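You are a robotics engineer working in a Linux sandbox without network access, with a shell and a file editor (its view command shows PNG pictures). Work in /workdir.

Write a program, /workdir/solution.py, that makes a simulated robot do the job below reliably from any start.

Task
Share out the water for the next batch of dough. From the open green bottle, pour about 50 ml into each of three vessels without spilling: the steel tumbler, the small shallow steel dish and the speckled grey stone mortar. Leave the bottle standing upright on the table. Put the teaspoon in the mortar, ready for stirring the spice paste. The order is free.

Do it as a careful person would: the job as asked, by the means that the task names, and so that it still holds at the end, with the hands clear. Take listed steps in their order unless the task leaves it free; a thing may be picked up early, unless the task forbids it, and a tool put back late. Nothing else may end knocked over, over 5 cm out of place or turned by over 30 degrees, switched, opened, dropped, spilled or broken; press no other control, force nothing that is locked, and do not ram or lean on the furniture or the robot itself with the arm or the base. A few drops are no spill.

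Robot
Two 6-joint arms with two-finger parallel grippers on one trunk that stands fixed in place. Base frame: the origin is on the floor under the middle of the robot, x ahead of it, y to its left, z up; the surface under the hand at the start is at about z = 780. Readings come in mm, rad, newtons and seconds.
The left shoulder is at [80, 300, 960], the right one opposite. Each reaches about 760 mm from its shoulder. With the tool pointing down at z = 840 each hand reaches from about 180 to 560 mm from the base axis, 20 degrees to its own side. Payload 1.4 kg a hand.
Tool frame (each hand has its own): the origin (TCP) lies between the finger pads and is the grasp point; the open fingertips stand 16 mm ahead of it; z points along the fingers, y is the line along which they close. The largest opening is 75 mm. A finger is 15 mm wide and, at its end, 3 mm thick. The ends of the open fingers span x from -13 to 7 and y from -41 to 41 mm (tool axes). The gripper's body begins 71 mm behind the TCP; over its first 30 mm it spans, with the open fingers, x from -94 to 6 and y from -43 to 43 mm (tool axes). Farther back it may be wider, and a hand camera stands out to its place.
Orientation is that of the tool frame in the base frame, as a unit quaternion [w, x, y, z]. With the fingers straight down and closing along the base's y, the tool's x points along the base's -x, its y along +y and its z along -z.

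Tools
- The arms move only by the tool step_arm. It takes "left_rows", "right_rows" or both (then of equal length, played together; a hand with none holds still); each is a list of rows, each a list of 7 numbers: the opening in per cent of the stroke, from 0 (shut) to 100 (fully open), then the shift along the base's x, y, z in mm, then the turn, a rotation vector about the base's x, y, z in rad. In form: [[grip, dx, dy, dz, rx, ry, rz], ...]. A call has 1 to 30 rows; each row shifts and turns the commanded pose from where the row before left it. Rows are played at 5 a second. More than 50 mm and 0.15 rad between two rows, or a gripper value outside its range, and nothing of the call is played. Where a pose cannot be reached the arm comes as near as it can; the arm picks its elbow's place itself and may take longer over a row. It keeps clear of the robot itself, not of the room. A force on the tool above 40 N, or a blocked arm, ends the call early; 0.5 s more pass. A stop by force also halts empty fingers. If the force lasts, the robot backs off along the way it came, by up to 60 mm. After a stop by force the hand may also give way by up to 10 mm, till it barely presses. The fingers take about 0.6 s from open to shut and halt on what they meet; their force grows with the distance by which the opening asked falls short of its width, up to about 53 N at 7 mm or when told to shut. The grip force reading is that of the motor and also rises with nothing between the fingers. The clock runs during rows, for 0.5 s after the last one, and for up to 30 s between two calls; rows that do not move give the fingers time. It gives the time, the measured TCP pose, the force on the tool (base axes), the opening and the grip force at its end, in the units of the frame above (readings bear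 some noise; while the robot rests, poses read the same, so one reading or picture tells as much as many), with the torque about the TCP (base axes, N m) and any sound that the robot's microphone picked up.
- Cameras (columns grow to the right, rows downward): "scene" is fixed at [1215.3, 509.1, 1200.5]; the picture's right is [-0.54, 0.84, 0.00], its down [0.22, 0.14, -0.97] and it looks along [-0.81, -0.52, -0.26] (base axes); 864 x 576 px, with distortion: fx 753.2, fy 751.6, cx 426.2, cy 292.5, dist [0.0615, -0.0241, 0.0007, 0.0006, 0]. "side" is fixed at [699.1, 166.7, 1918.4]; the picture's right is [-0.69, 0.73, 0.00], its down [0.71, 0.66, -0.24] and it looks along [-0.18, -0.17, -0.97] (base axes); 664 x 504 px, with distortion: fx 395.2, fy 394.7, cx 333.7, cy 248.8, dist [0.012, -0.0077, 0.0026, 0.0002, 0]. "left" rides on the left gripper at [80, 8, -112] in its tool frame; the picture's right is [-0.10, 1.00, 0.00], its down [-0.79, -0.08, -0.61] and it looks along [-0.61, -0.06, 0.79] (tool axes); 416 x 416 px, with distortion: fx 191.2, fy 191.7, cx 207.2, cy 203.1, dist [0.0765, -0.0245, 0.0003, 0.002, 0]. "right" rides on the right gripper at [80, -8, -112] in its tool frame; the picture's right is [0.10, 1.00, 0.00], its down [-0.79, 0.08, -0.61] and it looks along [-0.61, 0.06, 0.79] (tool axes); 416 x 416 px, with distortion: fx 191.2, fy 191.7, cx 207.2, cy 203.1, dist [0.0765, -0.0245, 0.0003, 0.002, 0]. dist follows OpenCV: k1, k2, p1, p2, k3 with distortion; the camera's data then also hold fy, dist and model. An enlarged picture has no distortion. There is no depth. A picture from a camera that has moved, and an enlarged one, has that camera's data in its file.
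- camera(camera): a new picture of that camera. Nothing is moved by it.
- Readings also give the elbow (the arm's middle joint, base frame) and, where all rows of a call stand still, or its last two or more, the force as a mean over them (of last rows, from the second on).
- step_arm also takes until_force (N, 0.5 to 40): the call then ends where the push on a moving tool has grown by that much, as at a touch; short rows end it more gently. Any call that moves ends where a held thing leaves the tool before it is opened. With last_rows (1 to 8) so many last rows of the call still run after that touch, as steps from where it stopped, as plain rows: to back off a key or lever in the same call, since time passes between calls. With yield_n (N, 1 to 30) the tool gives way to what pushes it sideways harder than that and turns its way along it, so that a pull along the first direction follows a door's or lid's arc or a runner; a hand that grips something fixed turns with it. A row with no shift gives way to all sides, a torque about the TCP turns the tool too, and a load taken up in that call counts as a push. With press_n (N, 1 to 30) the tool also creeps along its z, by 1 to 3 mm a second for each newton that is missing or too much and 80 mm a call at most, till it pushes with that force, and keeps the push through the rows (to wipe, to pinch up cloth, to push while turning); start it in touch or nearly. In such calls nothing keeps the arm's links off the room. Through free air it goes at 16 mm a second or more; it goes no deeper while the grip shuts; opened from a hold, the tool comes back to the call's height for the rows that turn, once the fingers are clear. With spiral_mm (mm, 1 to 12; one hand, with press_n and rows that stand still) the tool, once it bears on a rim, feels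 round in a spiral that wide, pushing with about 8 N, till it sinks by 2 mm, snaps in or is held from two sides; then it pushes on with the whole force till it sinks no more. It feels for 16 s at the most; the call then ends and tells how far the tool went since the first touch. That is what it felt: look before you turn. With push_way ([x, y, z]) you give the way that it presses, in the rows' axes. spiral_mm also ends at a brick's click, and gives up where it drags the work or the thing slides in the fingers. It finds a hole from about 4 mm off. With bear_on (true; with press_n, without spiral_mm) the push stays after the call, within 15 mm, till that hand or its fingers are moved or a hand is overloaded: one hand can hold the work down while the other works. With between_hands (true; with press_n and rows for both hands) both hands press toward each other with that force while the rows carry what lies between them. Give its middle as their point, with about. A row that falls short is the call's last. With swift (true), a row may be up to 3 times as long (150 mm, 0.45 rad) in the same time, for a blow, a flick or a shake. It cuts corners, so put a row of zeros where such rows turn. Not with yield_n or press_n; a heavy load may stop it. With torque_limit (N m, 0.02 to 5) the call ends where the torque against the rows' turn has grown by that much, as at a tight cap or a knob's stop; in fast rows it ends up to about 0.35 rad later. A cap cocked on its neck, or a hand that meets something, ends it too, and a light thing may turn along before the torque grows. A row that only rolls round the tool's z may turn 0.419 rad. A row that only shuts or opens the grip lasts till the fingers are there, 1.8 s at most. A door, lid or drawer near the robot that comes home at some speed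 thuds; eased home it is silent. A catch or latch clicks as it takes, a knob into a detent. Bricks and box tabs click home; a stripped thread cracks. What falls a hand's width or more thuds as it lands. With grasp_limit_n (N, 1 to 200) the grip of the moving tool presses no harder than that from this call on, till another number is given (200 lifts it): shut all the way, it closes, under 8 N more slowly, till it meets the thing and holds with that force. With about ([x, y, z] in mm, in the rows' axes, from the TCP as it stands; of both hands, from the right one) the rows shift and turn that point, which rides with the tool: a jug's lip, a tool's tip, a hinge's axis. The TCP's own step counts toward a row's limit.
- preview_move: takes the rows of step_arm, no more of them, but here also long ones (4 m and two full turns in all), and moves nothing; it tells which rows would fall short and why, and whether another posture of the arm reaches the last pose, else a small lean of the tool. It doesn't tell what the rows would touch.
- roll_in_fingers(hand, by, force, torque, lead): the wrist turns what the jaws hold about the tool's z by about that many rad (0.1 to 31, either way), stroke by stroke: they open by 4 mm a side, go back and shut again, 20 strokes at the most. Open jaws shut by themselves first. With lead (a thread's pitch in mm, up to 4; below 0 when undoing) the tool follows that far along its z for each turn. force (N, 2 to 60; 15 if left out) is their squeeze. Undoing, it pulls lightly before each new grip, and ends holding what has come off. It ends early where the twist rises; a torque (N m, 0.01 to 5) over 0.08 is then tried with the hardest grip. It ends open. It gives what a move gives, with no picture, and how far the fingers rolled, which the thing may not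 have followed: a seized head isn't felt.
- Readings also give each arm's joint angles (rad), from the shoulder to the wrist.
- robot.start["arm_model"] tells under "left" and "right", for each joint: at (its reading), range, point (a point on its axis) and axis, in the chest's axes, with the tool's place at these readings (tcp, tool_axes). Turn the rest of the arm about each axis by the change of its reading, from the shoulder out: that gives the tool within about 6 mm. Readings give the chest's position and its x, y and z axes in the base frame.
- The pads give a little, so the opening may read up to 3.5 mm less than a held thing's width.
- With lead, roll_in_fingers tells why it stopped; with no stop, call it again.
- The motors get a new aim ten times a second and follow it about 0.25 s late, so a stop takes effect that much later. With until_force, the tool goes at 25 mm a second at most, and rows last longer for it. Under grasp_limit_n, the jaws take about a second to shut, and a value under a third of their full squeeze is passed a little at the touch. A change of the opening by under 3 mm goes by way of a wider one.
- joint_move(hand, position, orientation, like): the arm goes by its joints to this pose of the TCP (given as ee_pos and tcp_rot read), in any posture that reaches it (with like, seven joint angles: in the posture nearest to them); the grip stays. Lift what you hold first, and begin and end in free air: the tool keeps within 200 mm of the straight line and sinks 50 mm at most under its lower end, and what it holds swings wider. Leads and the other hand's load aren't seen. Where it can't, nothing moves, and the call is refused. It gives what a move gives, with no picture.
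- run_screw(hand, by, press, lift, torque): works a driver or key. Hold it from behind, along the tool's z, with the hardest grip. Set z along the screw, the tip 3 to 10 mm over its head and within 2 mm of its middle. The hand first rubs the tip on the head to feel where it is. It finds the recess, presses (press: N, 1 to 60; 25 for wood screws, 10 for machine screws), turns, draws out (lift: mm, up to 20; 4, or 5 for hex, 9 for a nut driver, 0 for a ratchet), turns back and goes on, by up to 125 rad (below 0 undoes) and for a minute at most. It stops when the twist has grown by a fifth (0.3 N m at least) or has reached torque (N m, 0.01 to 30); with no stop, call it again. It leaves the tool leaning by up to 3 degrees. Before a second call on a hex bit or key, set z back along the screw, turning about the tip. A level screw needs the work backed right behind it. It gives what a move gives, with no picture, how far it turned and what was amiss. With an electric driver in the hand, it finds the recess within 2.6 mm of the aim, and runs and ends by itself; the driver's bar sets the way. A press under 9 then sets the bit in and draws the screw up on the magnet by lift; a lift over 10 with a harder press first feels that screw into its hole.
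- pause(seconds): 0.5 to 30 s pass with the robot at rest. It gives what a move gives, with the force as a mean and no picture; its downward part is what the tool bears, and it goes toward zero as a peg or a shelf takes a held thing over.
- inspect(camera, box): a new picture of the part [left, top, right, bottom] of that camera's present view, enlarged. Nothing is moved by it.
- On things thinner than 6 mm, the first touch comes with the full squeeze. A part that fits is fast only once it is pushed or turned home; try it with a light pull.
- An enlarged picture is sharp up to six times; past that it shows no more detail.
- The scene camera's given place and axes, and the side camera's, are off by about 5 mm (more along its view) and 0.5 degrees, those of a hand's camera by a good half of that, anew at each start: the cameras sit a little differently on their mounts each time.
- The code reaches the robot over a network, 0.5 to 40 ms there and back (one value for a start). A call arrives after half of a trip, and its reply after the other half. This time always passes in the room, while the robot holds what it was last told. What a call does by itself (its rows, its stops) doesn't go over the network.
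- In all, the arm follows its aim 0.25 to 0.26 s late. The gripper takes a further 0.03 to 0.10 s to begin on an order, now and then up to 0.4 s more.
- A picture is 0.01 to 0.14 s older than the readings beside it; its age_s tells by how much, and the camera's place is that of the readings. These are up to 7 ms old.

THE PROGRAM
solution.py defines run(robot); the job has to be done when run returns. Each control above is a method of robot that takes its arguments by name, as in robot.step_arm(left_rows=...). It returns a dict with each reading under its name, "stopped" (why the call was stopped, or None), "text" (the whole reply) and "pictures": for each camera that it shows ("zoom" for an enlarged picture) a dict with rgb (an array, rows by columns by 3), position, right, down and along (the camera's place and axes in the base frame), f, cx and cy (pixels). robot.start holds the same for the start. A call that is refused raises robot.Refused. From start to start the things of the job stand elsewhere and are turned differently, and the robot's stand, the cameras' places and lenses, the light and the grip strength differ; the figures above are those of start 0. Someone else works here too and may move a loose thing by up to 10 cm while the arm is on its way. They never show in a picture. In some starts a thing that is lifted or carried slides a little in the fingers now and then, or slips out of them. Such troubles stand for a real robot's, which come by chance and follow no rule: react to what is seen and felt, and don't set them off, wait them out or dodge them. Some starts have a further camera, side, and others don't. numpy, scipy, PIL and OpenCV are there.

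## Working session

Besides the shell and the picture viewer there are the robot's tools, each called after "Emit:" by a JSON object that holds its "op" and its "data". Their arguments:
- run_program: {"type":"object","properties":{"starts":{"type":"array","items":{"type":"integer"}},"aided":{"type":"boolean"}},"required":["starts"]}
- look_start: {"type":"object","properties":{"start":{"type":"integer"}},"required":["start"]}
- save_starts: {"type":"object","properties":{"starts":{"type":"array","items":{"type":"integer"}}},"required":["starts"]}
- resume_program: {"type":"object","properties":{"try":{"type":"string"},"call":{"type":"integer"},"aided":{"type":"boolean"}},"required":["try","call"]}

Start 0 reads:
t: 0.0
left_ee_pos: [397.7, 299.8, 886.1]
left_tcp_rot: [0.002, 0.004, 1.0, 0.004]
left_force: [-1.1, 0.4, 0.0]
left_ft_torque: [0.01, -0.01, 0.02]
left_opening: 75.2
left_gripper_force: 0.1
left_joint angles: [0.005, 0.464, 0.0, 1.625, 1.049, 1.578, -0.005]
left_elbow: [197.8, 299.1, 1196.3]
right_ee_pos: [394.2, -302.2, 884.7]
right_tcp_rot: [-0.006, -0.001, 1.0, -0.003]
right_force: [0.0, -0.5, -0.4]
right_ft_torque: [-0.02, 0.03, 0.0]
right_opening: 74.9
right_gripper_force: 0.1
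right_joint angles: [-0.003, 0.468, 0.0, 1.628, 1.056, 1.576, -0.005]
right_elbow: [197.4, -299.6, 1195.4]
chest position: [-0.1, -0.1, 960.0]
chest axes: [[1.0, 0.0, 0.0], [0.0, 1.0, 0.0], [0.0, 0.0, 1.0]]
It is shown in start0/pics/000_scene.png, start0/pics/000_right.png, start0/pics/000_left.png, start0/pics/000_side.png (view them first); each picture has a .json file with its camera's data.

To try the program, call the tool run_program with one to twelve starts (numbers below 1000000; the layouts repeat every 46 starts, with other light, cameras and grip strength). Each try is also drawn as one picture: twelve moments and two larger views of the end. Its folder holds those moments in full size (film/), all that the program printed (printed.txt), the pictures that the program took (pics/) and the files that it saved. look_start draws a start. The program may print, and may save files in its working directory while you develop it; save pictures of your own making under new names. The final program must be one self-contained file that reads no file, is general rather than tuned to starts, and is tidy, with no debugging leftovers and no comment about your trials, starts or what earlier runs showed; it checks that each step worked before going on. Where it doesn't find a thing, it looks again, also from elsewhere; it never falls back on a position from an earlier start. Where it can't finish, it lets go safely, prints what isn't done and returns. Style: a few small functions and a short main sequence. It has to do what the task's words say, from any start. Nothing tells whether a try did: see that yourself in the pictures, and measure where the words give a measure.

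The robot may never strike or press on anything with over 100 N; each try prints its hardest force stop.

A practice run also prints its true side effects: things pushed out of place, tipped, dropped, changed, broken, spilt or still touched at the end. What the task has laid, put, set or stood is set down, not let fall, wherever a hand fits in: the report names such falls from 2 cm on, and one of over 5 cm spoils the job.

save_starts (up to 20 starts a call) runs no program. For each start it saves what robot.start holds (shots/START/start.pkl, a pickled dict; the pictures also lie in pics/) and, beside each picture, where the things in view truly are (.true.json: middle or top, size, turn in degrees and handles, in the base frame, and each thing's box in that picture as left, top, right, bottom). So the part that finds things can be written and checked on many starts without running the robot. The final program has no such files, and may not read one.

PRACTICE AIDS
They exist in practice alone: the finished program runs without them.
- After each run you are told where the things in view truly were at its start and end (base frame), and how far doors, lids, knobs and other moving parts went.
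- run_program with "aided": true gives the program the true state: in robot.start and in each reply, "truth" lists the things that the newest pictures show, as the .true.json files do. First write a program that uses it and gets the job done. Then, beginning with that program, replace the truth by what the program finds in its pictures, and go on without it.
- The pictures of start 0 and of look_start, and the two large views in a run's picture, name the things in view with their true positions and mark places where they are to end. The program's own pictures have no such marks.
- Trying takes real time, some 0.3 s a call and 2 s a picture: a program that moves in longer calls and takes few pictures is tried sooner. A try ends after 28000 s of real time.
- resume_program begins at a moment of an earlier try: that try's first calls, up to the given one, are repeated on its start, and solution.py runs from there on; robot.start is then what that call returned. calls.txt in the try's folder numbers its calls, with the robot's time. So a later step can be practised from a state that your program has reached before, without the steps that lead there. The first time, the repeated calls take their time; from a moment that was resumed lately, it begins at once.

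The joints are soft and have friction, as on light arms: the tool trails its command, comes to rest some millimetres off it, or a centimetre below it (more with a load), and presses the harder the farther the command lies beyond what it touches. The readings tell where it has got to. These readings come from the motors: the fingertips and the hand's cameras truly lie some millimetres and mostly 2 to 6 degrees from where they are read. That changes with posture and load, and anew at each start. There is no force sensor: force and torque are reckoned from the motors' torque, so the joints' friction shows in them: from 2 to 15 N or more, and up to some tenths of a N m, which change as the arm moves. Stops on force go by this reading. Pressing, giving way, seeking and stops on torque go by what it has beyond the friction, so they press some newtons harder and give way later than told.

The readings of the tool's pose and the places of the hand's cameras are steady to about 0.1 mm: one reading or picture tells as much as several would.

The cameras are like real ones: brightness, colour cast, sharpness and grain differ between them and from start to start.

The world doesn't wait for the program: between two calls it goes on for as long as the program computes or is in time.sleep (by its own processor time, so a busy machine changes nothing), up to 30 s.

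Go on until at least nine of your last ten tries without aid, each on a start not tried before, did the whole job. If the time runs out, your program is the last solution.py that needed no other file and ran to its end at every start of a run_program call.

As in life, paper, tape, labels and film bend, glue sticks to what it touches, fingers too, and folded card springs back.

```bash
cd /workdir; ls -laR . | head -50; nproc; free -g; python3 -V; pip list 2>/dev/null
```

```text
.:
total 16
drwxr-xr-x  4 agent agent 4096 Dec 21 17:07 .
drwxr-xr-x 22 root  root  4096 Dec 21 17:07 ..
drwxr-xr-x  2 agent agent 4096 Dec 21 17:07 pics
drwxr-xr-x  3 agent agent 4096 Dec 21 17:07 start0

./pics:
total 8
drwxr-xr-x 2 agent agent 4096 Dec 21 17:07 .
drwxr-xr-x 4 agent agent 4096 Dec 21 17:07 ..

./start0:
total 12
drwxr-xr-x 3 agent agent 4096 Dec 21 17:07 .
drwxr-xr-x 4 agent agent 4096 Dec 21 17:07 ..
drwxr-xr-x 2 agent agent 4096 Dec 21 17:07 pics

./start0/pics:
total 1532
drwxr-xr-x 2 agent agent   4096 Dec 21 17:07 .
drwxr-xr-x 3 agent agent   4096 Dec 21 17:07 ..
-rw-r--r-- 1 agent agent    272 Jan  1  1970 000_left.json
-rw-r--r-- 1 agent agent 207665 Jan  1  1970 000_left.png
-rw-r--r-- 1 agent agent    274 Jan  1  1970 000_right.json
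-rw-r--r-- 1 agent agent 210981 Jan  1  1970 000_right.png
-rw-r--r-- 1 agent agent    271 Jan  1  1970 000_scene.json
-rw-r--r-- 1 agent agent 637880 Jan  1  1970 000_scene.png
-rw-r--r-- 1 agent agent    273 Jan  1  1970 000_side.json
-rw-r--r-- 1 agent agent 481008 Jan  1  1970 000_side.png
2
               total        used        free      shared  buff/cache   available
Mem:               3           0           3           0           0           3
Swap:              0           0           0
Python 3.13.15
```

View /workdir/start0/pics/000_scene.png

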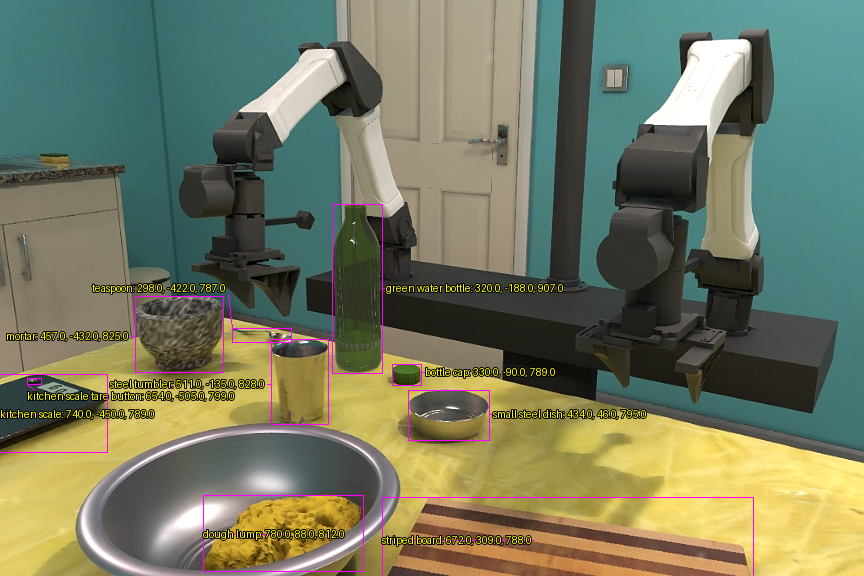

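View /workdir/start0/pics/000_right.png

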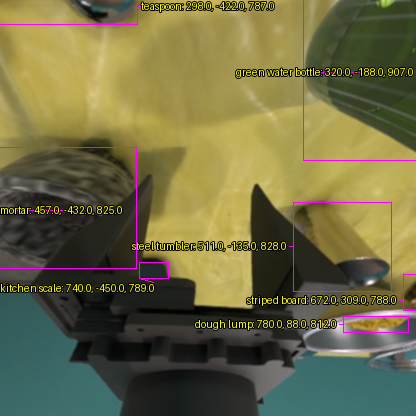

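View /workdir/start0/pics/000_left.png

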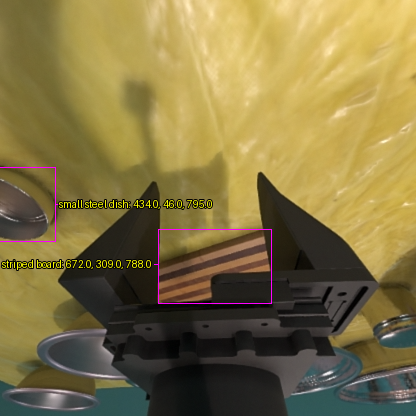

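View /workdir/start0/pics/000_side.png

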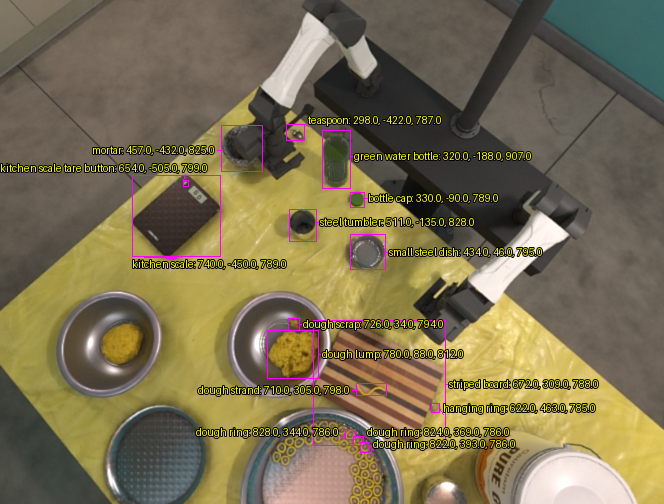

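Emit:
{"op": "save_starts", "data": {"starts": [0,1,2,3,4,5,6,7,8,9,10,11,12,13,14,15,16,17,18,19]}}

```text
shots/0: start.pkl, pics/000_scene.true.json, pics/000_right.true.json, pics/000_left.true.json, pics/000_side.true.json
shots/1: start.pkl, pics/000_scene.true.json, pics/000_right.true.json, pics/000_left.true.json, pics/000_side.true.json
shots/2: start.pkl, pics/000_scene.true.json, pics/000_right.true.json, pics/000_left.true.json, pics/000_side.true.json
shots/3: start.pkl, pics/000_scene.true.json, pics/000_right.true.json, pics/000_left.true.json, pics/000_side.true.json
shots/4: start.pkl, pics/000_scene.true.json, pics/000_right.true.json, pics/000_left.true.json, pics/000_side.true.json
shots/5: start.pkl, pics/000_scene.true.json, pics/000_right.true.json, pics/000_left.true.json, pics/000_side.true.json
shots/6: start.pkl, pics/000_scene.true.json, pics/000_right.true.json, pics/000_left.true.json, pics/000_side.true.json
shots/7: start.pkl, pics/000_scene.true.json, pics/000_right.true.json, pics/000_left.true.json, pics/000_side.true.json
shots/8: start.pkl, pics/000_scene.true.json, pics/000_right.true.json, pics/000_left.true.json, pics/000_side.true.json
shots/9: start.pkl, pics/000_scene.true.json, pics/000_right.true.json, pics/000_left.true.json, pics/000_side.true.json
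shots/10: start.pkl, pics/000_scene.true.json, pics/000_right.true.json, pics/000_left.true.json, pics/000_side.true.json
shots/11: start.pkl, pics/000_scene.true.json, pics/000_right.true.json, pics/000_left.true.json, pics/000_side.true.json
shots/12: start.pkl, pics/000_scene.true.json, pics/000_right.true.json, pics/000_left.true.json, pics/000_side.true.json
shots/13: start.pkl, pics/000_scene.true.json, pics/000_right.true.json, pics/000_left.true.json, pics/000_side.true.json
shots/14: start.pkl, pics/000_scene.true.json, pics/000_right.true.json, pics/000_left.true.json, pics/000_side.true.json
shots/15: start.pkl, pics/000_scene.true.json, pics/000_right.true.json, pics/000_left.true.json, pics/000_side.true.json
shots/16: start.pkl, pics/000_scene.true.json, pics/000_right.true.json, pics/000_left.true.json, pics/000_side.true.json
shots/17: start.pkl, pics/000_scene.true.json, pics/000_right.true.json, pics/000_left.true.json, pics/000_side.true.json
shots/18: start.pkl, pics/000_scene.true.json, pics/000_right.true.json, pics/000_left.true.json, pics/000_side.true.json
shots/19: start.pkl, pics/000_scene.true.json, pics/000_right.true.json, pics/000_left.true.json, pics/000_side.true.json
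```

```bash
cd /workdir; cat start0/pics/*.json; python3 -c "
import numpy, scipy, cv2, PIL
print(numpy.__version__, scipy.__version__, cv2.__version__, PIL.__version__)
import importlib
for m in ['matplotlib','sklearn','skimage','torch','mujoco','numba']:
    try:
        importlib.import_module(m); print(m,'yes')
    except Exception as e: print(m,'no')
"; which gcc g++ cc
```

```text
{"position": [317.6, 307.6, 998.7], "right": [0.1078, 0.9942, 0.0091], "down": [0.7847, -0.0907, 0.6133], "along": [0.6106, -0.059, -0.7898], "f": 191.2, "cx": 207.2, "cy": 203.1, "fy": 191.7, "dist": [0.0765, -0.0245, 0.0003, 0.002, 0], "model": "radial", "age_s": 0.038}{"position": [316.5, -309.6, 997.4], "right": [-0.0984, 0.9951, -0.0026], "down": [0.7948, 0.0802, 0.6016], "along": [0.5988, 0.0571, -0.7988], "f": 191.2, "cx": 207.2, "cy": 203.1, "fy": 191.7, "dist": [0.0765, -0.0245, 0.0003, 0.002, 0], "model": "radial", "age_s": 0.025}{"position": [1215.3, 509.1, 1200.5], "right": [-0.5384, 0.8427, 0.0], "down": [0.2191, 0.14, -0.9656], "along": [-0.8137, -0.5199, -0.26], "f": 753.2, "cx": 426.2, "cy": 292.5, "fy": 751.6, "dist": [0.0615, -0.0241, 0.0007, 0.0006, 0], "model": "radial", "age_s": 0.074}{"position": [699.1, 166.7, 1918.4], "right": [-0.6853, 0.7283, 0.0], "down": [0.7065, 0.6648, -0.2428], "along": [-0.1768, -0.1664, -0.9701], "f": 395.2, "cx": 333.7, "cy": 248.8, "fy": 394.7, "dist": [0.012, -0.0077, 0.0026, 0.0002, 0], "model": "radial", "age_s": 0.065}2.3.5 1.16.1 4.12.0 12.3.0
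matplotlib no
sklearn no
skimage no
torch no
mujoco yes
numba nowhich: no gcc in (/usr/local/sbin:/usr/local/bin:/usr/sbin:/usr/bin:/sbin:/bin)
which: no g++ in (/usr/local/sbin:/usr/local/bin:/usr/sbin:/usr/bin:/sbin:/bin)
which: no cc in (/usr/local/sbin:/usr/local/bin:/usr/sbin:/usr/bin:/sbin:/bin)
```

Emit:
{"op": "save_starts", "data": {"starts": [20,21,22,23,24,25,26,27,28,29,30,31,32,33,34,35]}}

```text
shots/20: start.pkl, pics/000_scene.true.json, pics/000_right.true.json, pics/000_left.true.json, pics/000_side.true.json
shots/21: start.pkl, pics/000_scene.true.json, pics/000_right.true.json, pics/000_left.true.json, pics/000_side.true.json
shots/22: start.pkl, pics/000_scene.true.json, pics/000_right.true.json, pics/000_left.true.json, pics/000_side.true.json
shots/23: start.pkl, pics/000_scene.true.json, pics/000_right.true.json, pics/000_left.true.json, pics/000_side.true.json
shots/24: start.pkl, pics/000_scene.true.json, pics/000_right.true.json, pics/000_left.true.json, pics/000_side.true.json
shots/25: start.pkl, pics/000_scene.true.json, pics/000_right.true.json, pics/000_left.true.json, pics/000_side.true.json
shots/26: start.pkl, pics/000_scene.true.json, pics/000_right.true.json, pics/000_left.true.json, pics/000_side.true.json
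shots/27: start.pkl, pics/000_scene.true.json, pics/000_right.true.json, pics/000_left.true.json, pics/000_side.true.json
shots/28: start.pkl, pics/000_scene.true.json, pics/000_right.true.json, pics/000_left.true.json, pics/000_side.true.json
shots/29: start.pkl, pics/000_scene.true.json, pics/000_right.true.json, pics/000_left.true.json, pics/000_side.true.json
shots/30: start.pkl, pics/000_scene.true.json, pics/000_right.true.json, pics/000_left.true.json, pics/000_side.true.json
shots/31: start.pkl, pics/000_scene.true.json, pics/000_right.true.json, pics/000_left.true.json, pics/000_side.true.json
shots/32: start.pkl, pics/000_scene.true.json, pics/000_right.true.json, pics/000_left.true.json, pics/000_side.true.json
shots/33: start.pkl, pics/000_scene.true.json, pics/000_right.true.json, pics/000_left.true.json, pics/000_side.true.json
shots/34: start.pkl, pics/000_scene.true.json, pics/000_right.true.json, pics/000_left.true.json, pics/000_side.true.json
shots/35: start.pkl, pics/000_scene.true.json, pics/000_right.true.json, pics/000_left.true.json, pics/000_side.true.json
```

```bash
cd /workdir; ls shots/0 shots/0/pics; cat shots/0/pics/000_scene.true.json; echo; cat shots/0/pics/000_side.true.json; python3 -c "
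import pickle
d=pickle.load(open('shots/0/start.pkl','rb'))
for k,v in d.items():
    if k=='pictures':
        for c,p in v.items(): print(c,{a:(b if a!='rgb' else b.shape) for a,b in p.items()})
    else: print(k,':',v)
"
```

```text
shots/0:
pics
start.pkl

shots/0/pics:
000_left.json
000_left.png
000_left.true.json
000_right.json
000_right.png
000_right.true.json
000_scene.json
000_scene.png
000_scene.true.json
000_side.json
000_side.png
000_side.true.json
{"time_s": 0.0, "things": [{"name": "green water bottle", "centre": [320.0, -188.0, 907.0], "size": [73.0, 71.0, 254.0], "yaw": 103.0, "tilt": 0, "foot_top_z": [780.0, 1034.0], "box": [332, 204, 382, 373]}, {"name": "steel tumbler", "centre": [511.0, -135.0, 828.0], "size": [73.0, 71.0, 95.0], "yaw": -168.0, "tilt": 0, "foot_top_z": [780.0, 875.0], "box": [271, 339, 328, 424]}, {"name": "small steel dish", "centre": [434.0, 46.0, 795.0], "size": [101.0, 101.0, 31.0], "yaw": -66.0, "tilt": 0, "foot_top_z": [780.0, 811.0], "box": [408, 390, 489, 440]}, {"name": "mortar", "centre": [457.0, -432.0, 825.0], "size": [130.0, 127.0, 90.0], "yaw": -164.0, "tilt": 0, "foot_top_z": [780.0, 870.0], "box": [135, 296, 223, 372]}, {"name": "teaspoon", "centre": [298.0, -422.0, 787.0], "size": [140.0, 29.0, 14.0], "yaw": 89.0, "tilt": 0, "foot_top_z": [780.0, 794.0], "handles": [[298.0, -441.0, 787.0]], "box": [232, 328, 291, 342]}, {"name": "bottle cap", "centre": [330.0, -90.0, 789.0], "size": [41.0, 41.0, 19.0], "yaw": -90.0, "tilt": 0, "foot_top_z": [780.0, 799.0], "box": [392, 364, 421, 385]}, {"name": "striped board", "centre": [672.0, 309.0, 788.0], "size": [306.0, 210.0, 16.0], "yaw": -73.0, "tilt": 0, "foot_top_z": [780.0, 796.0], "box": [382, 497, 753, 589]}, {"name": "hanging ring", "centre": [622.0, 463.0, 785.0], "moves":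 "turns", "axis": [0.96, 0.29, 0.0], "pivot": [625.0, 453.0, 788.0], "now": -0.4, "shut_open": [-1.0, 100.0]}, {"name": "dough strand", "centre": [710.0, 305.0, 798.0], "corners": [[730.0, 288.0, 798.0], [685.0, 337.0, 798.0], [681.0, 337.0, 798.0], [724.0, 269.0, 798.0]], "top_z": 800.0}, {"name": "kitchen scale tare button", "centre": [654.0, -505.0, 799.0], "handles": [[654.0, -505.0, 801.0]], "moves": "slides", "axis": [0.0, 0.0, -1.0], "now": -0.0, "shut_open": [0.0, 2.0], "box": [27, 378, 41, 384]}, {"name": "kitchen scale", "centre": [740.0, -450.0, 789.0], "size": [170.0, 220.0, 18.0], "yaw": -90.0, "tilt": 0, "foot_top_z": [780.0, 798.0], "box": [-19, 374, 107, 452]}, {"name": "dough scrap", "centre": [726.0, 34.0, 794.0], "corners": [[736.0, 40.0, 791.0], [730.0, 50.0, 792.0], [713.0, 33.0, 802.0], [726.0, 16.0, 799.0]], "top_z": 804.0}, {"name": "dough lump", "centre": [780.0, 88.0, 812.0], "corners": [[837.0, 119.0, 814.0], [784.0, 149.0, 822.0], [703.0, 95.0, 814.0], [778.0, 34.0, 802.0]], "top_z": 843.0, "box": [203, 495, 363, 571]}, {"name": "dough ring", "centre": [824.0, 369.0, 786.0], "corners": [[836.0, 371.0, 788.0], [819.0, 379.0, 788.0], [812.0, 366.0, 788.0], [829.0, 358.0, 788.0]], "top_z": 788.0}, {"name": "dough ring", "centre": [828.0, 344.0, 786.0], "corners": [[836.0, 352.0, 788.0], [819.0, 353.0, 788.0], [815.0, 340.0, 788.0], [840.0, 338.0, 788.0]], "top_z": 788.0}, {"name": "dough ring", "centre": [822.0, 393.0, 786.0], "corners": [[831.0, 385.0, 788.0], [827.0, 403.0, 788.0], [813.0, 400.0, 788.0], [813.0, 385.0, 788.0]], "top_z": 788.0}]}
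{"time_s": 0.0, "things": [{"name": "green water bottle", "centre": [320.0, -188.0, 907.0], "size": [73.0, 71.0, 254.0], "yaw": 103.0, "tilt": 0, "foot_top_z": [780.0, 1034.0], "box": [322, 130, 350, 188]}, {"name": "steel tumbler", "centre": [511.0, -135.0, 828.0], "size": [73.0, 71.0, 95.0], "yaw": -168.0, "tilt": 0, "foot_top_z": [780.0, 875.0], "box": [289, 209, 316, 241]}, {"name": "small steel dish", "centre": [434.0, 46.0, 795.0], "size": [101.0, 101.0, 31.0], "yaw": -66.0, "tilt": 0, "foot_top_z": [780.0, 811.0], "box": [350, 234, 385, 269]}, {"name": "mortar", "centre": [457.0, -432.0, 825.0], "size": [130.0, 127.0, 90.0], "yaw": -164.0, "tilt": 0, "foot_top_z": [780.0, 870.0], "box": [221, 125, 262, 171]}, {"name": "teaspoon", "centre": [298.0, -422.0, 787.0], "size": [140.0, 29.0, 14.0], "yaw": 89.0, "tilt": 0, "foot_top_z": [780.0, 794.0], "handles": [[298.0, -441.0, 787.0]], "box": [286, 124, 304, 140]}, {"name": "bottle cap", "centre": [330.0, -90.0, 789.0], "size": [41.0, 41.0, 19.0], "yaw": -90.0, "tilt": 0, "foot_top_z": [780.0, 799.0], "box": [350, 192, 364, 207]}, {"name": "striped board", "centre": [672.0, 309.0, 788.0], "size": [306.0, 210.0, 16.0], "yaw": -73.0, "tilt": 0, "foot_top_z": [780.0, 796.0], "box": [313, 320, 445, 445]}, {"name": "hanging ring", "centre": [622.0, 463.0, 785.0], "moves": "turns", "axis": [0.96, 0.29, 0.0], "pivot": [625.0, 453.0, 788.0], "now": -0.4, "shut_open": [-1.0, 100.0], "box": [431, 403, 439, 412]}, {"name": "dough strand", "centre": [710.0, 305.0, 798.0], "corners": [[730.0, 288.0, 798.0], [685.0, 337.0, 798.0], [681.0, 337.0, 798.0], [724.0, 269.0, 798.0]], "top_z": 800.0, "box": [356, 383, 386, 395]}, {"name": "kitchen scale tare button", "centre": [654.0, -505.0, 799.0], "handles": [[654.0, -505.0, 801.0]], "moves":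 "slides", "axis": [0.0, 0.0, -1.0], "now": -0.0, "shut_open": [0.0, 2.0], "box": [183, 180, 188, 186]}, {"name": "kitchen scale", "centre": [740.0, -450.0, 789.0], "size": [170.0, 220.0, 18.0], "yaw": -90.0, "tilt": 0, "foot_top_z": [780.0, 798.0], "box": [132, 175, 220, 256]}, {"name": "dough scrap", "centre": [726.0, 34.0, 794.0], "corners": [[736.0, 40.0, 791.0], [730.0, 50.0, 792.0], [713.0, 33.0, 802.0], [726.0, 16.0, 799.0]], "top_z": 804.0, "box": [288, 318, 299, 330]}, {"name": "dough lump", "centre": [780.0, 88.0, 812.0], "corners": [[837.0, 119.0, 814.0], [784.0, 149.0, 822.0], [703.0, 95.0, 814.0], [778.0, 34.0, 802.0]], "top_z": 843.0, "box": [267, 330, 318, 378]}, {"name": "dough ring", "centre": [824.0, 369.0, 786.0], "corners": [[836.0, 371.0, 788.0], [819.0, 379.0, 788.0], [812.0, 366.0, 788.0], [829.0, 358.0, 788.0]], "top_z": 788.0, "box": [353, 436, 363, 445]}, {"name": "dough ring", "centre": [828.0, 344.0, 786.0], "corners": [[836.0, 352.0, 788.0], [819.0, 353.0, 788.0], [815.0, 340.0, 788.0], [840.0, 338.0, 788.0]], "top_z": 788.0, "box": [345, 429, 355, 439]}, {"name": "dough ring", "centre": [822.0, 393.0, 786.0], "corners": [[831.0, 385.0, 788.0], [827.0, 403.0, 788.0], [813.0, 400.0, 788.0], [813.0, 385.0, 788.0]], "top_z": 788.0, "box": [360, 442, 369, 452]}]}stopped : None
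text : t: 0.0
left_ee_pos: [397.7, 299.8, 886.1]
left_tcp_rot: [0.002, 0.004, 1.0, 0.004]
left_force: [-1.1, 0.4, 0.0]
left_ft_torque: [0.01, -0.01, 0.02]
left_opening: 75.2
left_gripper_force: 0.1
left_joint angles: [0.005, 0.464, 0.0, 1.625, 1.049, 1.578, -0.005]
left_elbow: [197.8, 299.1, 1196.3]
right_ee_pos: [394.2, -302.2, 884.7]
right_tcp_rot: [-0.006, -0.001, 1.0, -0.003]
right_force: [0.0, -0.5, -0.4]
right_ft_torque: [-0.02, 0.03, 0.0]
right_opening: 74.9
right_gripper_force: 0.1
right_joint angles: [-0.003, 0.468, 0.0, 1.628, 1.056, 1.576, -0.005]
right_elbow: [197.4, -299.6, 1195.4]
chest position: [-0.1, -0.1, 960.0]
chest axes: [[1.0, 0.0, 0.0], [0.0, 1.0, 0.0], [0.0, 0.0, 1.0]]
t : 0.0
left_ee_pos : [397.7, 299.8, 886.1]
left_tcp_rot : [0.002, 0.004, 1.0, 0.004]
left_force : [-1.1, 0.4, 0.0]
left_ft_torque : [0.01, -0.01, 0.02]
left_opening : 75.2
left_gripper_force : 0.1
left_joint angles : [0.005, 0.464, 0.0, 1.625, 1.049, 1.578, -0.005]
left_elbow : [197.8, 299.1, 1196.3]
right_ee_pos : [394.2, -302.2, 884.7]
right_tcp_rot : [-0.006, -0.001, 1.0, -0.003]
right_force : [0.0, -0.5, -0.4]
right_ft_torque : [-0.02, 0.03, 0.0]
right_opening : 74.9
right_gripper_force : 0.1
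right_joint angles : [-0.003, 0.468, 0.0, 1.628, 1.056, 1.576, -0.005]
right_elbow : [197.4, -299.6, 1195.4]
chest position : [-0.1, -0.1, 960.0]
chest axes : [[1.0, 0.0, 0.0], [0.0, 1.0, 0.0], [0.0, 0.0, 1.0]]
scene {'position': array([1215.3,  509.1, 1200.5]), 'right': array([-0.5384,  0.8427,  0.    ]), 'down': array([ 0.2191,  0.14  , -0.9656]), 'along': array([-0.8137, -0.5199, -0.26  ]), 'f': 753.2, 'cx': 426.2, 'cy': 292.5, 'fy': 751.6, 'dist': array([ 0.0615, -0.0241,  0.0007,  0.0006,  0.    ]), 'model': 'radial', 'age_s': 0.074, 'rgb': (576, 864, 3)}
right {'position': array([ 316.5, -309.6,  997.4]), 'right': array([-0.0984,  0.9951, -0.0026]), 'down': array([0.7948, 0.0802, 0.6016]), 'along': array([ 0.5988,  0.0571, -0.7988]), 'f': 191.2, 'cx': 207.2, 'cy': 203.1, 'fy': 191.7, 'dist': array([ 0.0765, -0.0245,  0.0003,  0.002 ,  0.    ]), 'model': 'radial', 'age_s': 0.025, 'rgb': (416, 416, 3)}
left {'position': array([317.6, 307.6, 998.7]), 'right': array([0.1078, 0.9942, 0.0091]), 'down': array([ 0.7847, -0.0907,  0.6133]), 'along': array([ 0.6106, -0.059 , -0.7898]), 'f': 191.2, 'cx': 207.2, 'cy': 203.1, 'fy': 191.7, 'dist': array([ 0.0765, -0.0245,  0.0003,  0.002 ,  0.    ]), 'model': 'radial', 'age_s': 0.038, 'rgb': (416, 416, 3)}
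side {'position': array([ 699.1,  166.7, 1918.4]), 'right': array([-0.6853,  0.7283,  0.    ]), 'down': array([ 0.7065,  0.6648, -0.2428]), 'along': array([-0.1768, -0.1664, -0.9701]), 'f': 395.2, 'cx': 333.7, 'cy': 248.8, 'fy': 394.7, 'dist': array([ 0.012 , -0.0077,  0.0026,  0.0002,  0.    ]), 'model': 'radial', 'age_s': 0.065, 'rgb': (504, 664, 3)}
arm_model : {'left': {'at': [0.00471, 0.46443, 0.0, 1.62473, 1.04877, 1.5783, -0.00471], 'range': [[-2.58309, 3.01942], [-1.53589, 2.05949], [0.0, 0.0], [0.03491, 3.05433], [-1.53589, 1.53589], [0.03491, 3.10669], [-2.05949, 2.05949]], 'point': [[60.0, 300.0, -40.9], [80.0, 299.9, 0.0], [80.0, 299.9, 0.0], [198.2, 299.3, 236.0], [440.8, 298.2, 166.8], [480.5, 298.0, 92.9], [441.2, 298.5, 57.5]], 'axis': [[0.0, 0.0, -1.0], [0.0047, 1.0, 0.0], [0.0, 0.0, 0.0], [0.0047, 1.0, 0.0], [0.0047, 1.0, 0.0], [1.0, -0.0047, 0.0037], [-0.0038, -0.0075, 1.0]], 'slides': [False, False, False, False, False, False, False], 'tcp': [397.7, 299.9, -73.7], 'tool_axes': [[-1.0, 0.0093, -0.0037], [0.0093, 0.9999, 0.0075], [0.0038, 0.0075, -1.0]]}, 'right': {'at': [-0.00314, 0.46827, 0.0, 1.62874, 1.05627, 1.57603, -0.00524], 'range': [[-2.58309, 3.01942], [-1.53589, 2.05949], [0.0, 0.0], [0.03491, 3.05433], [-1.53589, 1.53589], [0.03491, 3.10669], [-2.05949, 2.05949]], 'point': [[60.0, -300.0, -40.9], [80.0, -300.0, 0.0], [80.0, -300.0, 0.0], [199.2, -300.4, 235.6], [441.2, -301.2, 164.4], [479.8, -301.3, 89.9], [439.9, -301.4, 55.1]], 'axis': [[0.0, 0.0, 1.0], [0.0032, 1.0, 0.0], [0.0, 0.0, 0.0], [0.0032, 1.0, 0.0], [0.0032, 1.0, 0.0], [-0.9999, 0.0032, 0.0118], [-0.0118, -0.0052, -0.9999]], 'slides': [False, False, False, False, False, False, False], 'tcp': [394.3, -302.2, -75.4], 'tool_axes': [[-0.9999, -0.0021, 0.0118], [-0.0021, 1.0, -0.0052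], [-0.0118, -0.0052, -0.9999]]}}
```

```bash
cd /workdir; cat > summ.py <<'E'
import json,glob,pickle,numpy as np
for s in range(36):
    d=pickle.load(open(f'shots/{s}/start.pkl','rb'))
    T={}
    for f in glob.glob(f'shots/{s}/pics/*.true.json'):
        for t in json.load(open(f))['things']: T[t['name']]=t
    print(s,list(d['pictures']), np.round(d['pictures']['scene']['position']), d['pictures']['scene']['f'], d['pictures']['scene']['rgb'].shape, np.round(d['pictures']['side']['position']) if 'side' in d['pictures'] else None, d['left_ee_pos'],d['right_ee_pos'])
    for n in ['green water bottle','steel tumbler','small steel dish','mortar','teaspoon','bottle cap','kitchen scale','striped board']:
        t=T.get(n)
        if t: print('    ',n,t['centre'],t['size'],t['yaw'],t['foot_top_z'],t.get('handles',''))
        else: print('    ',n,None)
    print('     others',[k for k in T if k not in ['green water bottle','steel tumbler','small steel dish','mortar','teaspoon','bottle cap','kitchen scale','striped board']])
E
python3 summ.py | head -130
cat > mont.py <<'E'
import sys,cv2,numpy as np
def mont(ims,cols,w=None):
    if w: ims=[cv2.resize(i,(w,int(i.shape[0]*w/i.shape[1])),interpolation=cv2.INTER_AREA if w<i.shape[1] else cv2.INTER_CUBIC) for i in ims]
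    H=max(i.shape[0] for i in ims);W=max(i.shape[1] for i in ims)
    rows=(len(ims)+cols-1)//cols
    o=np.zeros((rows*H,cols*W,3),np.uint8)
    for k,i in enumerate(ims): o[k//cols*H:k//cols*H+i.shape[0],k%cols*W:k%cols*W+i.shape[1]]=i
    return o
if __name__=='__main__':
    out,cols,w=sys.argv[1],int(sys.argv[2]),int(sys.argv[3])
    ims=[]
    for f in sys.argv[4:]:
        i=cv2.imread(f)
        if w: i=cv2.resize(i,(w,int(i.shape[0]*w/i.shape[1])),interpolation=cv2.INTER_AREA if w<i.shape[1] else cv2.INTER_CUBIC)
        cv2.putText(i,'/'.join(f.split('/')[-3:])[-34:],(3,12),0,0.42,(0,0,255),1); ims.append(i)
    cv2.imwrite(out,mont(ims,cols))
E
mkdir -p v; python3 mont.py v/a.png 3 640 shots/{1,2,3,4,5,6,7,8,9}/pics/000_scene.png
```

```text
0 ['scene', 'right', 'left', 'side'] [1215.  509. 1200.] 753.2 (576, 864, 3) [ 699.  167. 1918.] [397.7, 299.8, 886.1] [394.2, -302.2, 884.7]
     green water bottle [320.0, -188.0, 907.0] [73.0, 71.0, 254.0] 103.0 [780.0, 1034.0] 
     steel tumbler [511.0, -135.0, 828.0] [73.0, 71.0, 95.0] -168.0 [780.0, 875.0] 
     small steel dish [434.0, 46.0, 795.0] [101.0, 101.0, 31.0] -66.0 [780.0, 811.0] 
     mortar [457.0, -432.0, 825.0] [130.0, 127.0, 90.0] -164.0 [780.0, 870.0] 
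     teaspoon [298.0, -422.0, 787.0] [140.0, 29.0, 14.0] 89.0 [780.0, 794.0] [[298.0, -441.0, 787.0]]
     bottle cap [330.0, -90.0, 789.0] [41.0, 41.0, 19.0] -90.0 [780.0, 799.0] 
     kitchen scale [740.0, -450.0, 789.0] [170.0, 220.0, 18.0] -90.0 [780.0, 798.0] 
     striped board [672.0, 309.0, 788.0] [306.0, 210.0, 16.0] -73.0 [780.0, 796.0] 
     others ['hanging ring', 'dough strand', 'kitchen scale tare button', 'dough scrap', 'dough lump', 'dough ring']
1 ['scene', 'right', 'left', 'side'] [1119.  654. 1254.] 695.0 (576, 864, 3) [ 425.  -82. 2301.] [397.0, 297.0, 884.3] [305.3, -299.1, 883.7]
     green water bottle [308.0, -183.0, 907.0] [73.0, 71.0, 254.0] -7.0 [780.0, 1034.0] 
     steel tumbler [623.0, -182.0, 828.0] [73.0, 71.0, 95.0] 138.0 [780.0, 875.0] 
     small steel dish [476.0, -1.0, 795.0] [101.0, 101.0, 31.0] 138.0 [780.0, 811.0] 
     mortar [465.0, -240.0, 825.0] [130.0, 127.0, 90.0] 112.0 [780.0, 870.0] 
     teaspoon [299.0, -289.0, 787.0] [140.0, 29.0, 14.0] -145.0 [780.0, 794.0] [[315.0, -278.0, 787.0]]
     bottle cap [330.0, -40.0, 789.0] [41.0, 41.0, 19.0] -90.0 [780.0, 799.0] 
     kitchen scale None
     striped board [672.0, 359.0, 788.0] [306.0, 210.0, 16.0] -73.0 [780.0, 796.0] 
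     others ['work table', 'hanging ring', 'dough strand', 'kitchen scale tare button', 'dough scrap', 'dough lump', 'steel mixing bowl']
2 ['scene', 'right', 'left', 'side'] [1421. 1020. 1310.] 769.6 (576, 864, 3) [ 684.  -30. 2021.] [397.6, 300.8, 885.0] [397.1, -296.8, 884.2]
     green water bottle [711.0, -112.0, 907.0] [73.0, 71.0, 254.0] 123.0 [780.0, 1034.0] 
     steel tumbler [636.0, -33.0, 828.0] [73.0, 71.0, 95.0] 24.0 [780.0, 875.0] 
     small steel dish [414.0, -37.0, 795.0] [101.0, 101.0, 31.0] -69.0 [780.0, 811.0] 
     mortar [788.0, -402.0, 825.0] [130.0, 127.0, 90.0] 144.0 [780.0, 870.0] 
     teaspoon [677.0, -366.0, 787.0] [140.0, 29.0, 14.0] -135.0 [780.0, 794.0] [[690.0, -352.0, 787.0]]
     bottle cap [474.0, -148.0, 789.0] [41.0, 41.0, 19.0] -45.0 [780.0, 799.0] 
     kitchen scale None
     striped board [433.0, 376.0, 788.0] [306.0, 210.0, 16.0] -28.0 [780.0, 796.0] 
     others ['work table', 'dough strand', 'dough ring', 'dough lump']
3 ['scene', 'right', 'left', 'side'] [1147. -725. 1255.] 666.0 (576, 864, 3) [ 218.    6. 2306.] [398.6, 302.9, 885.2] [397.1, -300.6, 884.7]
     green water bottle [438.0, -166.0, 907.0] [73.0, 71.0, 254.0] -17.0 [780.0, 1034.0] 
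     steel tumbler [610.0, -122.0, 828.0] [73.0, 71.0, 95.0] 150.0 [780.0, 875.0] 
     small steel dish [389.0, 73.0, 795.0] [101.0, 101.0, 31.0] -71.0 [780.0, 811.0] 
     mortar [402.0, -458.0, 825.0] [130.0, 127.0, 90.0] 102.0 [780.0, 870.0] 
     teaspoon [317.0, -316.0, 787.0] [140.0, 29.0, 14.0] 148.0 [780.0, 794.0] [[334.0, -326.0, 787.0]]
     bottle cap [330.0, -40.0, 789.0] [41.0, 41.0, 19.0] -90.0 [780.0, 799.0] 
     kitchen scale [740.0, -400.0, 789.0] [170.0, 220.0, 18.0] -90.0 [780.0, 798.0] 
     striped board [672.0, 359.0, 788.0] [306.0, 210.0, 16.0] -73.0 [780.0, 796.0] 
     others ['work table', 'kitchen scale tare button', 'hanging ring', 'dough strand', 'dough scrap', 'dough lump', 'steel mixing bowl', 'dough ring']
4 ['scene', 'right', 'left', 'side'] [1428.   27. 1189.] 595.4 (576, 864, 3) [ 418. -269. 2345.] [398.6, 301.2, 885.0] [399.2, -302.5, 884.4]
     green water bottle [308.0, -184.0, 907.0] [73.0, 71.0, 254.0] 146.0 [780.0, 1034.0] 
     steel tumbler [717.0, -203.0, 828.0] [73.0, 71.0, 95.0] 49.0 [780.0, 875.0] 
     small steel dish [430.0, 145.0, 795.0] [101.0, 101.0, 31.0] 39.0 [780.0, 811.0] 
     mortar [469.0, -465.0, 825.0] [130.0, 127.0, 90.0] -82.0 [780.0, 870.0] 
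     teaspoon [334.0, -372.0, 787.0] [140.0, 29.0, 14.0] -82.0 [780.0, 794.0] [[331.0, -353.0, 787.0]]
     bottle cap [330.0, -40.0, 789.0] [41.0, 41.0, 19.0] -90.0 [780.0, 799.0] 
     kitchen scale [740.0, -400.0, 789.0] [170.0, 220.0, 18.0] -90.0 [780.0, 798.0] 
     striped board [672.0, 359.0, 788.0] [306.0, 210.0, 16.0] -73.0 [780.0, 796.0] 
     others ['work table', 'kitchen scale tare button', 'dough strand', 'dough scrap', 'dough lump', 'steel mixing bowl', 'dough ring']
5 ['scene', 'right', 'left', 'side'] [1388. -416. 1252.] 578.4 (576, 864, 3) [ 372. -268. 2331.] [396.2, 300.7, 884.7] [305.3, -300.2, 884.1]
     green water bottle [488.0, -239.0, 907.0] [73.0, 71.0, 254.0] 89.0 [780.0, 1034.0] 
     steel tumbler [558.0, -115.0, 828.0] [73.0, 71.0, 95.0] -93.0 [780.0, 875.0] 
     small steel dish [399.0, 124.0, 795.0] [101.0, 101.0, 31.0] -54.0 [780.0, 811.0] 
     mortar [410.0, -483.0, 825.0] [130.0, 127.0, 90.0] 60.0 [780.0, 870.0] 
     teaspoon [309.0, -146.0, 787.0] [140.0, 29.0, 14.0] 14.0 [780.0, 794.0] [[290.0, -151.0, 787.0]]
     bottle cap [330.0, -40.0, 789.0] [41.0, 41.0, 19.0] -90.0 [780.0, 799.0] 
     kitchen scale None
     striped board [672.0, 359.0, 788.0] [306.0, 210.0, 16.0] -73.0 [780.0, 796.0] 
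     others ['work table', 'dough strand', 'kitchen scale tare button', 'dough scrap', 'dough lump', 'steel mixing bowl']
6 ['scene', 'right', 'left', 'side'] [ 320. -875. 1387.] 592.9 (576, 864, 3) [ 432. -343. 2266.] [392.9, 299.7, 890.7] [496.5, -299.8, 874.5]
     green water bottle [425.0, -228.0, 907.0] [73.0, 71.0, 254.0] 82.0 [780.0, 1034.0] 
     steel tumbler [657.0, -199.0, 828.0] [73.0, 71.0, 95.0] 38.0 [780.0, 875.0] 
     small steel dish [481.0, 101.0, 795.0] [101.0, 101.0, 31.0] -158.0 [780.0, 811.0] 
     mortar [443.0, -399.0, 825.0] [130.0, 127.0, 90.0] 73.0 [780.0, 870.0] 
     teaspoon [322.0, -334.0, 787.0] [140.0, 29.0, 14.0] -81.0 [780.0, 794.0] [[319.0, -315.0, 787.0]]
     bottle cap [330.0, -40.0, 789.0] [41.0, 41.0, 19.0] -90.0 [780.0, 799.0] 
     kitchen scale [740.0, -400.0, 789.0] [170.0, 220.0, 18.0] -90.0 [780.0, 798.0] 
     striped board [672.0, 359.0, 788.0] [306.0, 210.0, 16.0] -73.0 [780.0, 796.0] 
     others ['work table', 'kitchen scale tare button', 'dough strand', 'dough scrap', 'dough lump', 'steel mixing bowl']
7 ['scene', 'right', 'left', 'side'] [1165.  476. 1355.] 644.6 (576, 864, 3) [ 210.  181. 1938.] [397.6, 302.8, 885.2] [305.7, -302.1, 884.2]
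     green water bottle [275.0, -125.0, 907.0] [73.0, 71.0, 254.0] -16.0 [780.0, 1034.0] 
     steel tumbler [625.0, -171.0, 828.0] [73.0, 71.0, 95.0] 151.0 [780.0, 875.0] 
     small steel dish [431.0, -16.0, 795.0] [101.0, 101.0, 31.0] -161.0 [780.0, 811.0] 
     mortar [452.0, -289.0, 825.0] [130.0, 127.0, 90.0] -145.0 [780.0, 870.0] 
     teaspoon [247.0, -353.0, 787.0] [140.0, 29.0, 14.0] -82.0 [780.0, 794.0] [[244.0, -334.0, 787.0]]
     bottle cap [280.0, -40.0, 789.0] [41.0, 41.0, 19.0] -90.0 [780.0, 799.0] 
     kitchen scale None
     striped board [622.0, 359.0, 788.0] [306.0, 210.0, 16.0] -73.0 [780.0, 796.0] 
     others ['work table', 'dough strand', 'hanging ring', 'kitchen scale tare button', 'dough scrap', 'dough lump', 'steel mixing bowl', 'dough ring']
8 ['scene', 'right', 'left', 'side'] [1240.  464. 1345.] 658.7 (576, 864, 3) [ 634. -111. 1924.] [398.6, 299.3, 885.3] [304.9, -299.7, 884.1]
     green water bottle [540.0, -167.0, 907.0] [73.0, 71.0, 254.0] -121.0 [780.0, 1034.0] 
     steel tumbler [690.0, -169.0, 828.0] [73.0, 71.0, 95.0] 72.0 [780.0, 875.0] 
     small steel dish [451.0, 96.0, 795.0] [101.0, 101.0, 31.0] 76.0 [780.0, 811.0] 
     mortar [458.0, -346.0, 825.0] [130.0, 127.0, 90.0] -10.0 [780.0, 870.0] 
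     teaspoon [294.0, -181.0, 787.0] [140.0, 29.0, 14.0] 138.0 [780.0, 794.0] [[308.0, -194.0, 787.0]]
     bottle cap [330.0, -40.0, 789.0] [41.0, 41.0, 19.0] -90.0 [780.0, 799.0] 
     kitchen scale None
     striped board [672.0, 359.0, 788.0] [306.0, 210.0, 16.0] -73.0 [780.0, 796.0] 
     others ['work table', 'hanging ring', 'dough strand', 'kitchen scale tare button', 'dough scrap', 'dough lump', 'steel mixing bowl']
9 ['scene', 'right', 'left', 'side'] [1383.  910. 1197.] 769.6 (576, 864, 3) [ 347. -223. 1975.] [397.0, 299.5, 884.9] [397.0, -302.6, 884.2]
     green water bottle [344.0, -145.0, 907.0] [73.0, 71.0, 254.0] -144.0 [780.0, 1034.0] 
     steel tumbler [675.0, -161.0, 828.0] [73.0, 71.0, 95.0] -106.0 [780.0, 875.0] 
     small steel dish [474.0, -1.0, 795.0] [101.0, 101.0, 31.0] 66.0 [780.0, 811.0] 
     mortar [444.0, -454.0, 825.0] [130.0, 127.0, 90.0] 87.0 [780.0, 870.0] 
     teaspoon [390.0, -304.0, 787.0] [140.0, 29.0, 14.0] 124.0 [780.0, 794.0] [[401.0, -320.0, 787.0]]
     bottle cap [330.0, -40.0, 789.0] [41.0, 41.0, 19.0] -90.0 [780.0, 799.0] 
     kitchen scale [740.0, -400.0, 789.0] [170.0, 220.0, 18.0] -90.0 [780.0, 798.0] 
     striped board [672.0, 359.0, 788.0] [306.0, 210.0, 16.0] -73.0 [780.0, 796.0] 
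     others ['work table', 'kitchen scale tare button', 'hanging ring', 'dough strand', 'dough scrap', 'dough lump', 'steel mixing bowl']
10 ['scene', 'right', 'left', 'side'] [1278.  381. 1395.] 732.0 (576, 864, 3) [ 359.  -14. 1963.] [397.5, 297.5, 885.3] [306.4, -298.6, 884.4]
     green water bottle [424.0, -82.0, 907.0] [73.0, 71.0, 254.0] -125.0 [780.0, 1034.0] 
     steel tumbler [577.0, -96.0, 828.0] [73.0, 71.0, 95.0] 23.0 [780.0, 875.0] 
     small steel dish [516.0, 50.0, 795.0] [101.0, 101.0, 31.0] -118.0 [780.0, 811.0] 
     mortar [471.0, -258.0, 825.0] [130.0, 127.0, 90.0] 74.0 [780.0, 870.0] 
     teaspoon [267.0, -362.0, 787.0] [140.0, 29.0, 14.0] 167.0 [780.0, 794.0] [[286.0, -366.0, 787.0]]
     bottle cap [280.0, 10.0, 789.0] [41.0, 41.0, 19.0] -90.0 [780.0, 799.0] 
     kitchen scale [690.0, -350.0, 789.0] [170.0, 220.0, 18.0] -90.0 [780.0, 798.0] 
     striped board [622.0, 409.0, 788.0] [306.0, 210.0, 16.0] -73.0 [780.0, 796.0] 
     others ['work table', 'dough strand', 'kitchen scale tare button', 'hanging ring', 'dough scrap', 'dough lump', 'steel mixing bowl', 'dough ring']
11 ['scene', 'right', 'left', 'side'] [1399. -126. 1358.] 605.9 (576, 864, 3) [ 198. -207. 1928.] [398.6, 303.2, 887.2] [394.2, -302.4, 885.1]
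     green water bottle [411.0, -15.0, 907.0] [73.0, 71.0, 254.0] 88.0 [780.0, 1034.0] 
     steel tumbler [601.0, -225.0, 828.0] [73.0, 71.0, 95.0] -133.0 [780.0, 875.0] 
     small steel dish [524.0, 70.0, 795.0] [101.0, 101.0, 31.0] -85.0 [780.0, 811.0] 
     mortar [412.0, -445.0, 825.0] [130.0, 127.0, 90.0] 18.0 [780.0, 870.0] 
     teaspoon [324.0, -229.0, 787.0] [140.0, 29.0, 14.0] 88.0 [780.0, 794.0] [[324.0, -248.0, 787.0]]
     bottle cap [330.0, -40.0, 789.0] [41.0, 41.0, 19.0] -90.0 [780.0, 799.0] 
     kitchen scale [740.0, -400.0, 789.0] [170.0, 220.0, 18.0] -90.0 [780.0, 798.0] 
     striped board [672.0, 359.0, 788.0] [306.0, 210.0, 16.0] -73.0 [780.0, 796.0] 
     others ['work table', 'kitchen scale tare button', 'hanging ring', 'dough strand', 'dough scrap', 'dough lump', 'steel mixing bowl']
12 ['scene', 'right', 'left', 'side'] [1280.  993. 1282.] 769.6 (576, 864, 3) [ 374. -189. 1953.] [398.0, 299.9, 884.8] [497.1, -299.2, 873.8]
     green water bottle [432.0, -223.0, 907.0] [73.0, 71.0, 254.0] -114.0 [780.0, 1034.0] 
     steel tumbler [457.0, -12.0, 828.0] [73.0, 71.0, 95.0] 85.0 [780.0, 875.0] 
     small steel dish [442.0, 121.0, 795.0] [101.0, 101.0, 31.0] 59.0 [780.0, 811.0] 
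     mortar [432.0, -411.0, 825.0] [130.0, 127.0, 90.0] 127.0 [780.0, 870.0] 
     teaspoon [272.0, -314.0, 787.0] [140.0, 29.0, 14.0] 46.0 [780.0, 794.0] [[259.0, -328.0, 787.0]]
     bottle cap [280.0, 10.0, 789.0] [41.0, 41.0, 19.0] -90.0 [780.0, 799.0] 
     kitchen scale [690.0, -350.0, 789.0] [170.0, 220.0, 18.0] -90.0 [780.0, 798.0] 
     striped board [622.0, 409.0, 788.0] [306.0, 210.0, 16.0] -73.0 [780.0, 796.0] 
     others ['work table', 'kitchen scale tare button', 'dough strand', 'hanging ring', 'dough scrap', 'dough lump', 'steel mixing bowl', 'dough ring']Traceback (most recent call last):
  File "/workdir/summ.py", line 10, in <module>
    if t: print('    ',n,t['centre'],t['size'],t['yaw'],t['foot_top_z'],t.get('handles',''))
          ~~~~~^^^^^^^^^^^^^^^^^^^^^^^^^^^^^^^^^^^^^^^^^^^^^^^^^^^^^^^^^^^^^^^^^^^^^^^^^^^^^
BrokenPipeError: [Errno 32] Broken pipe
```

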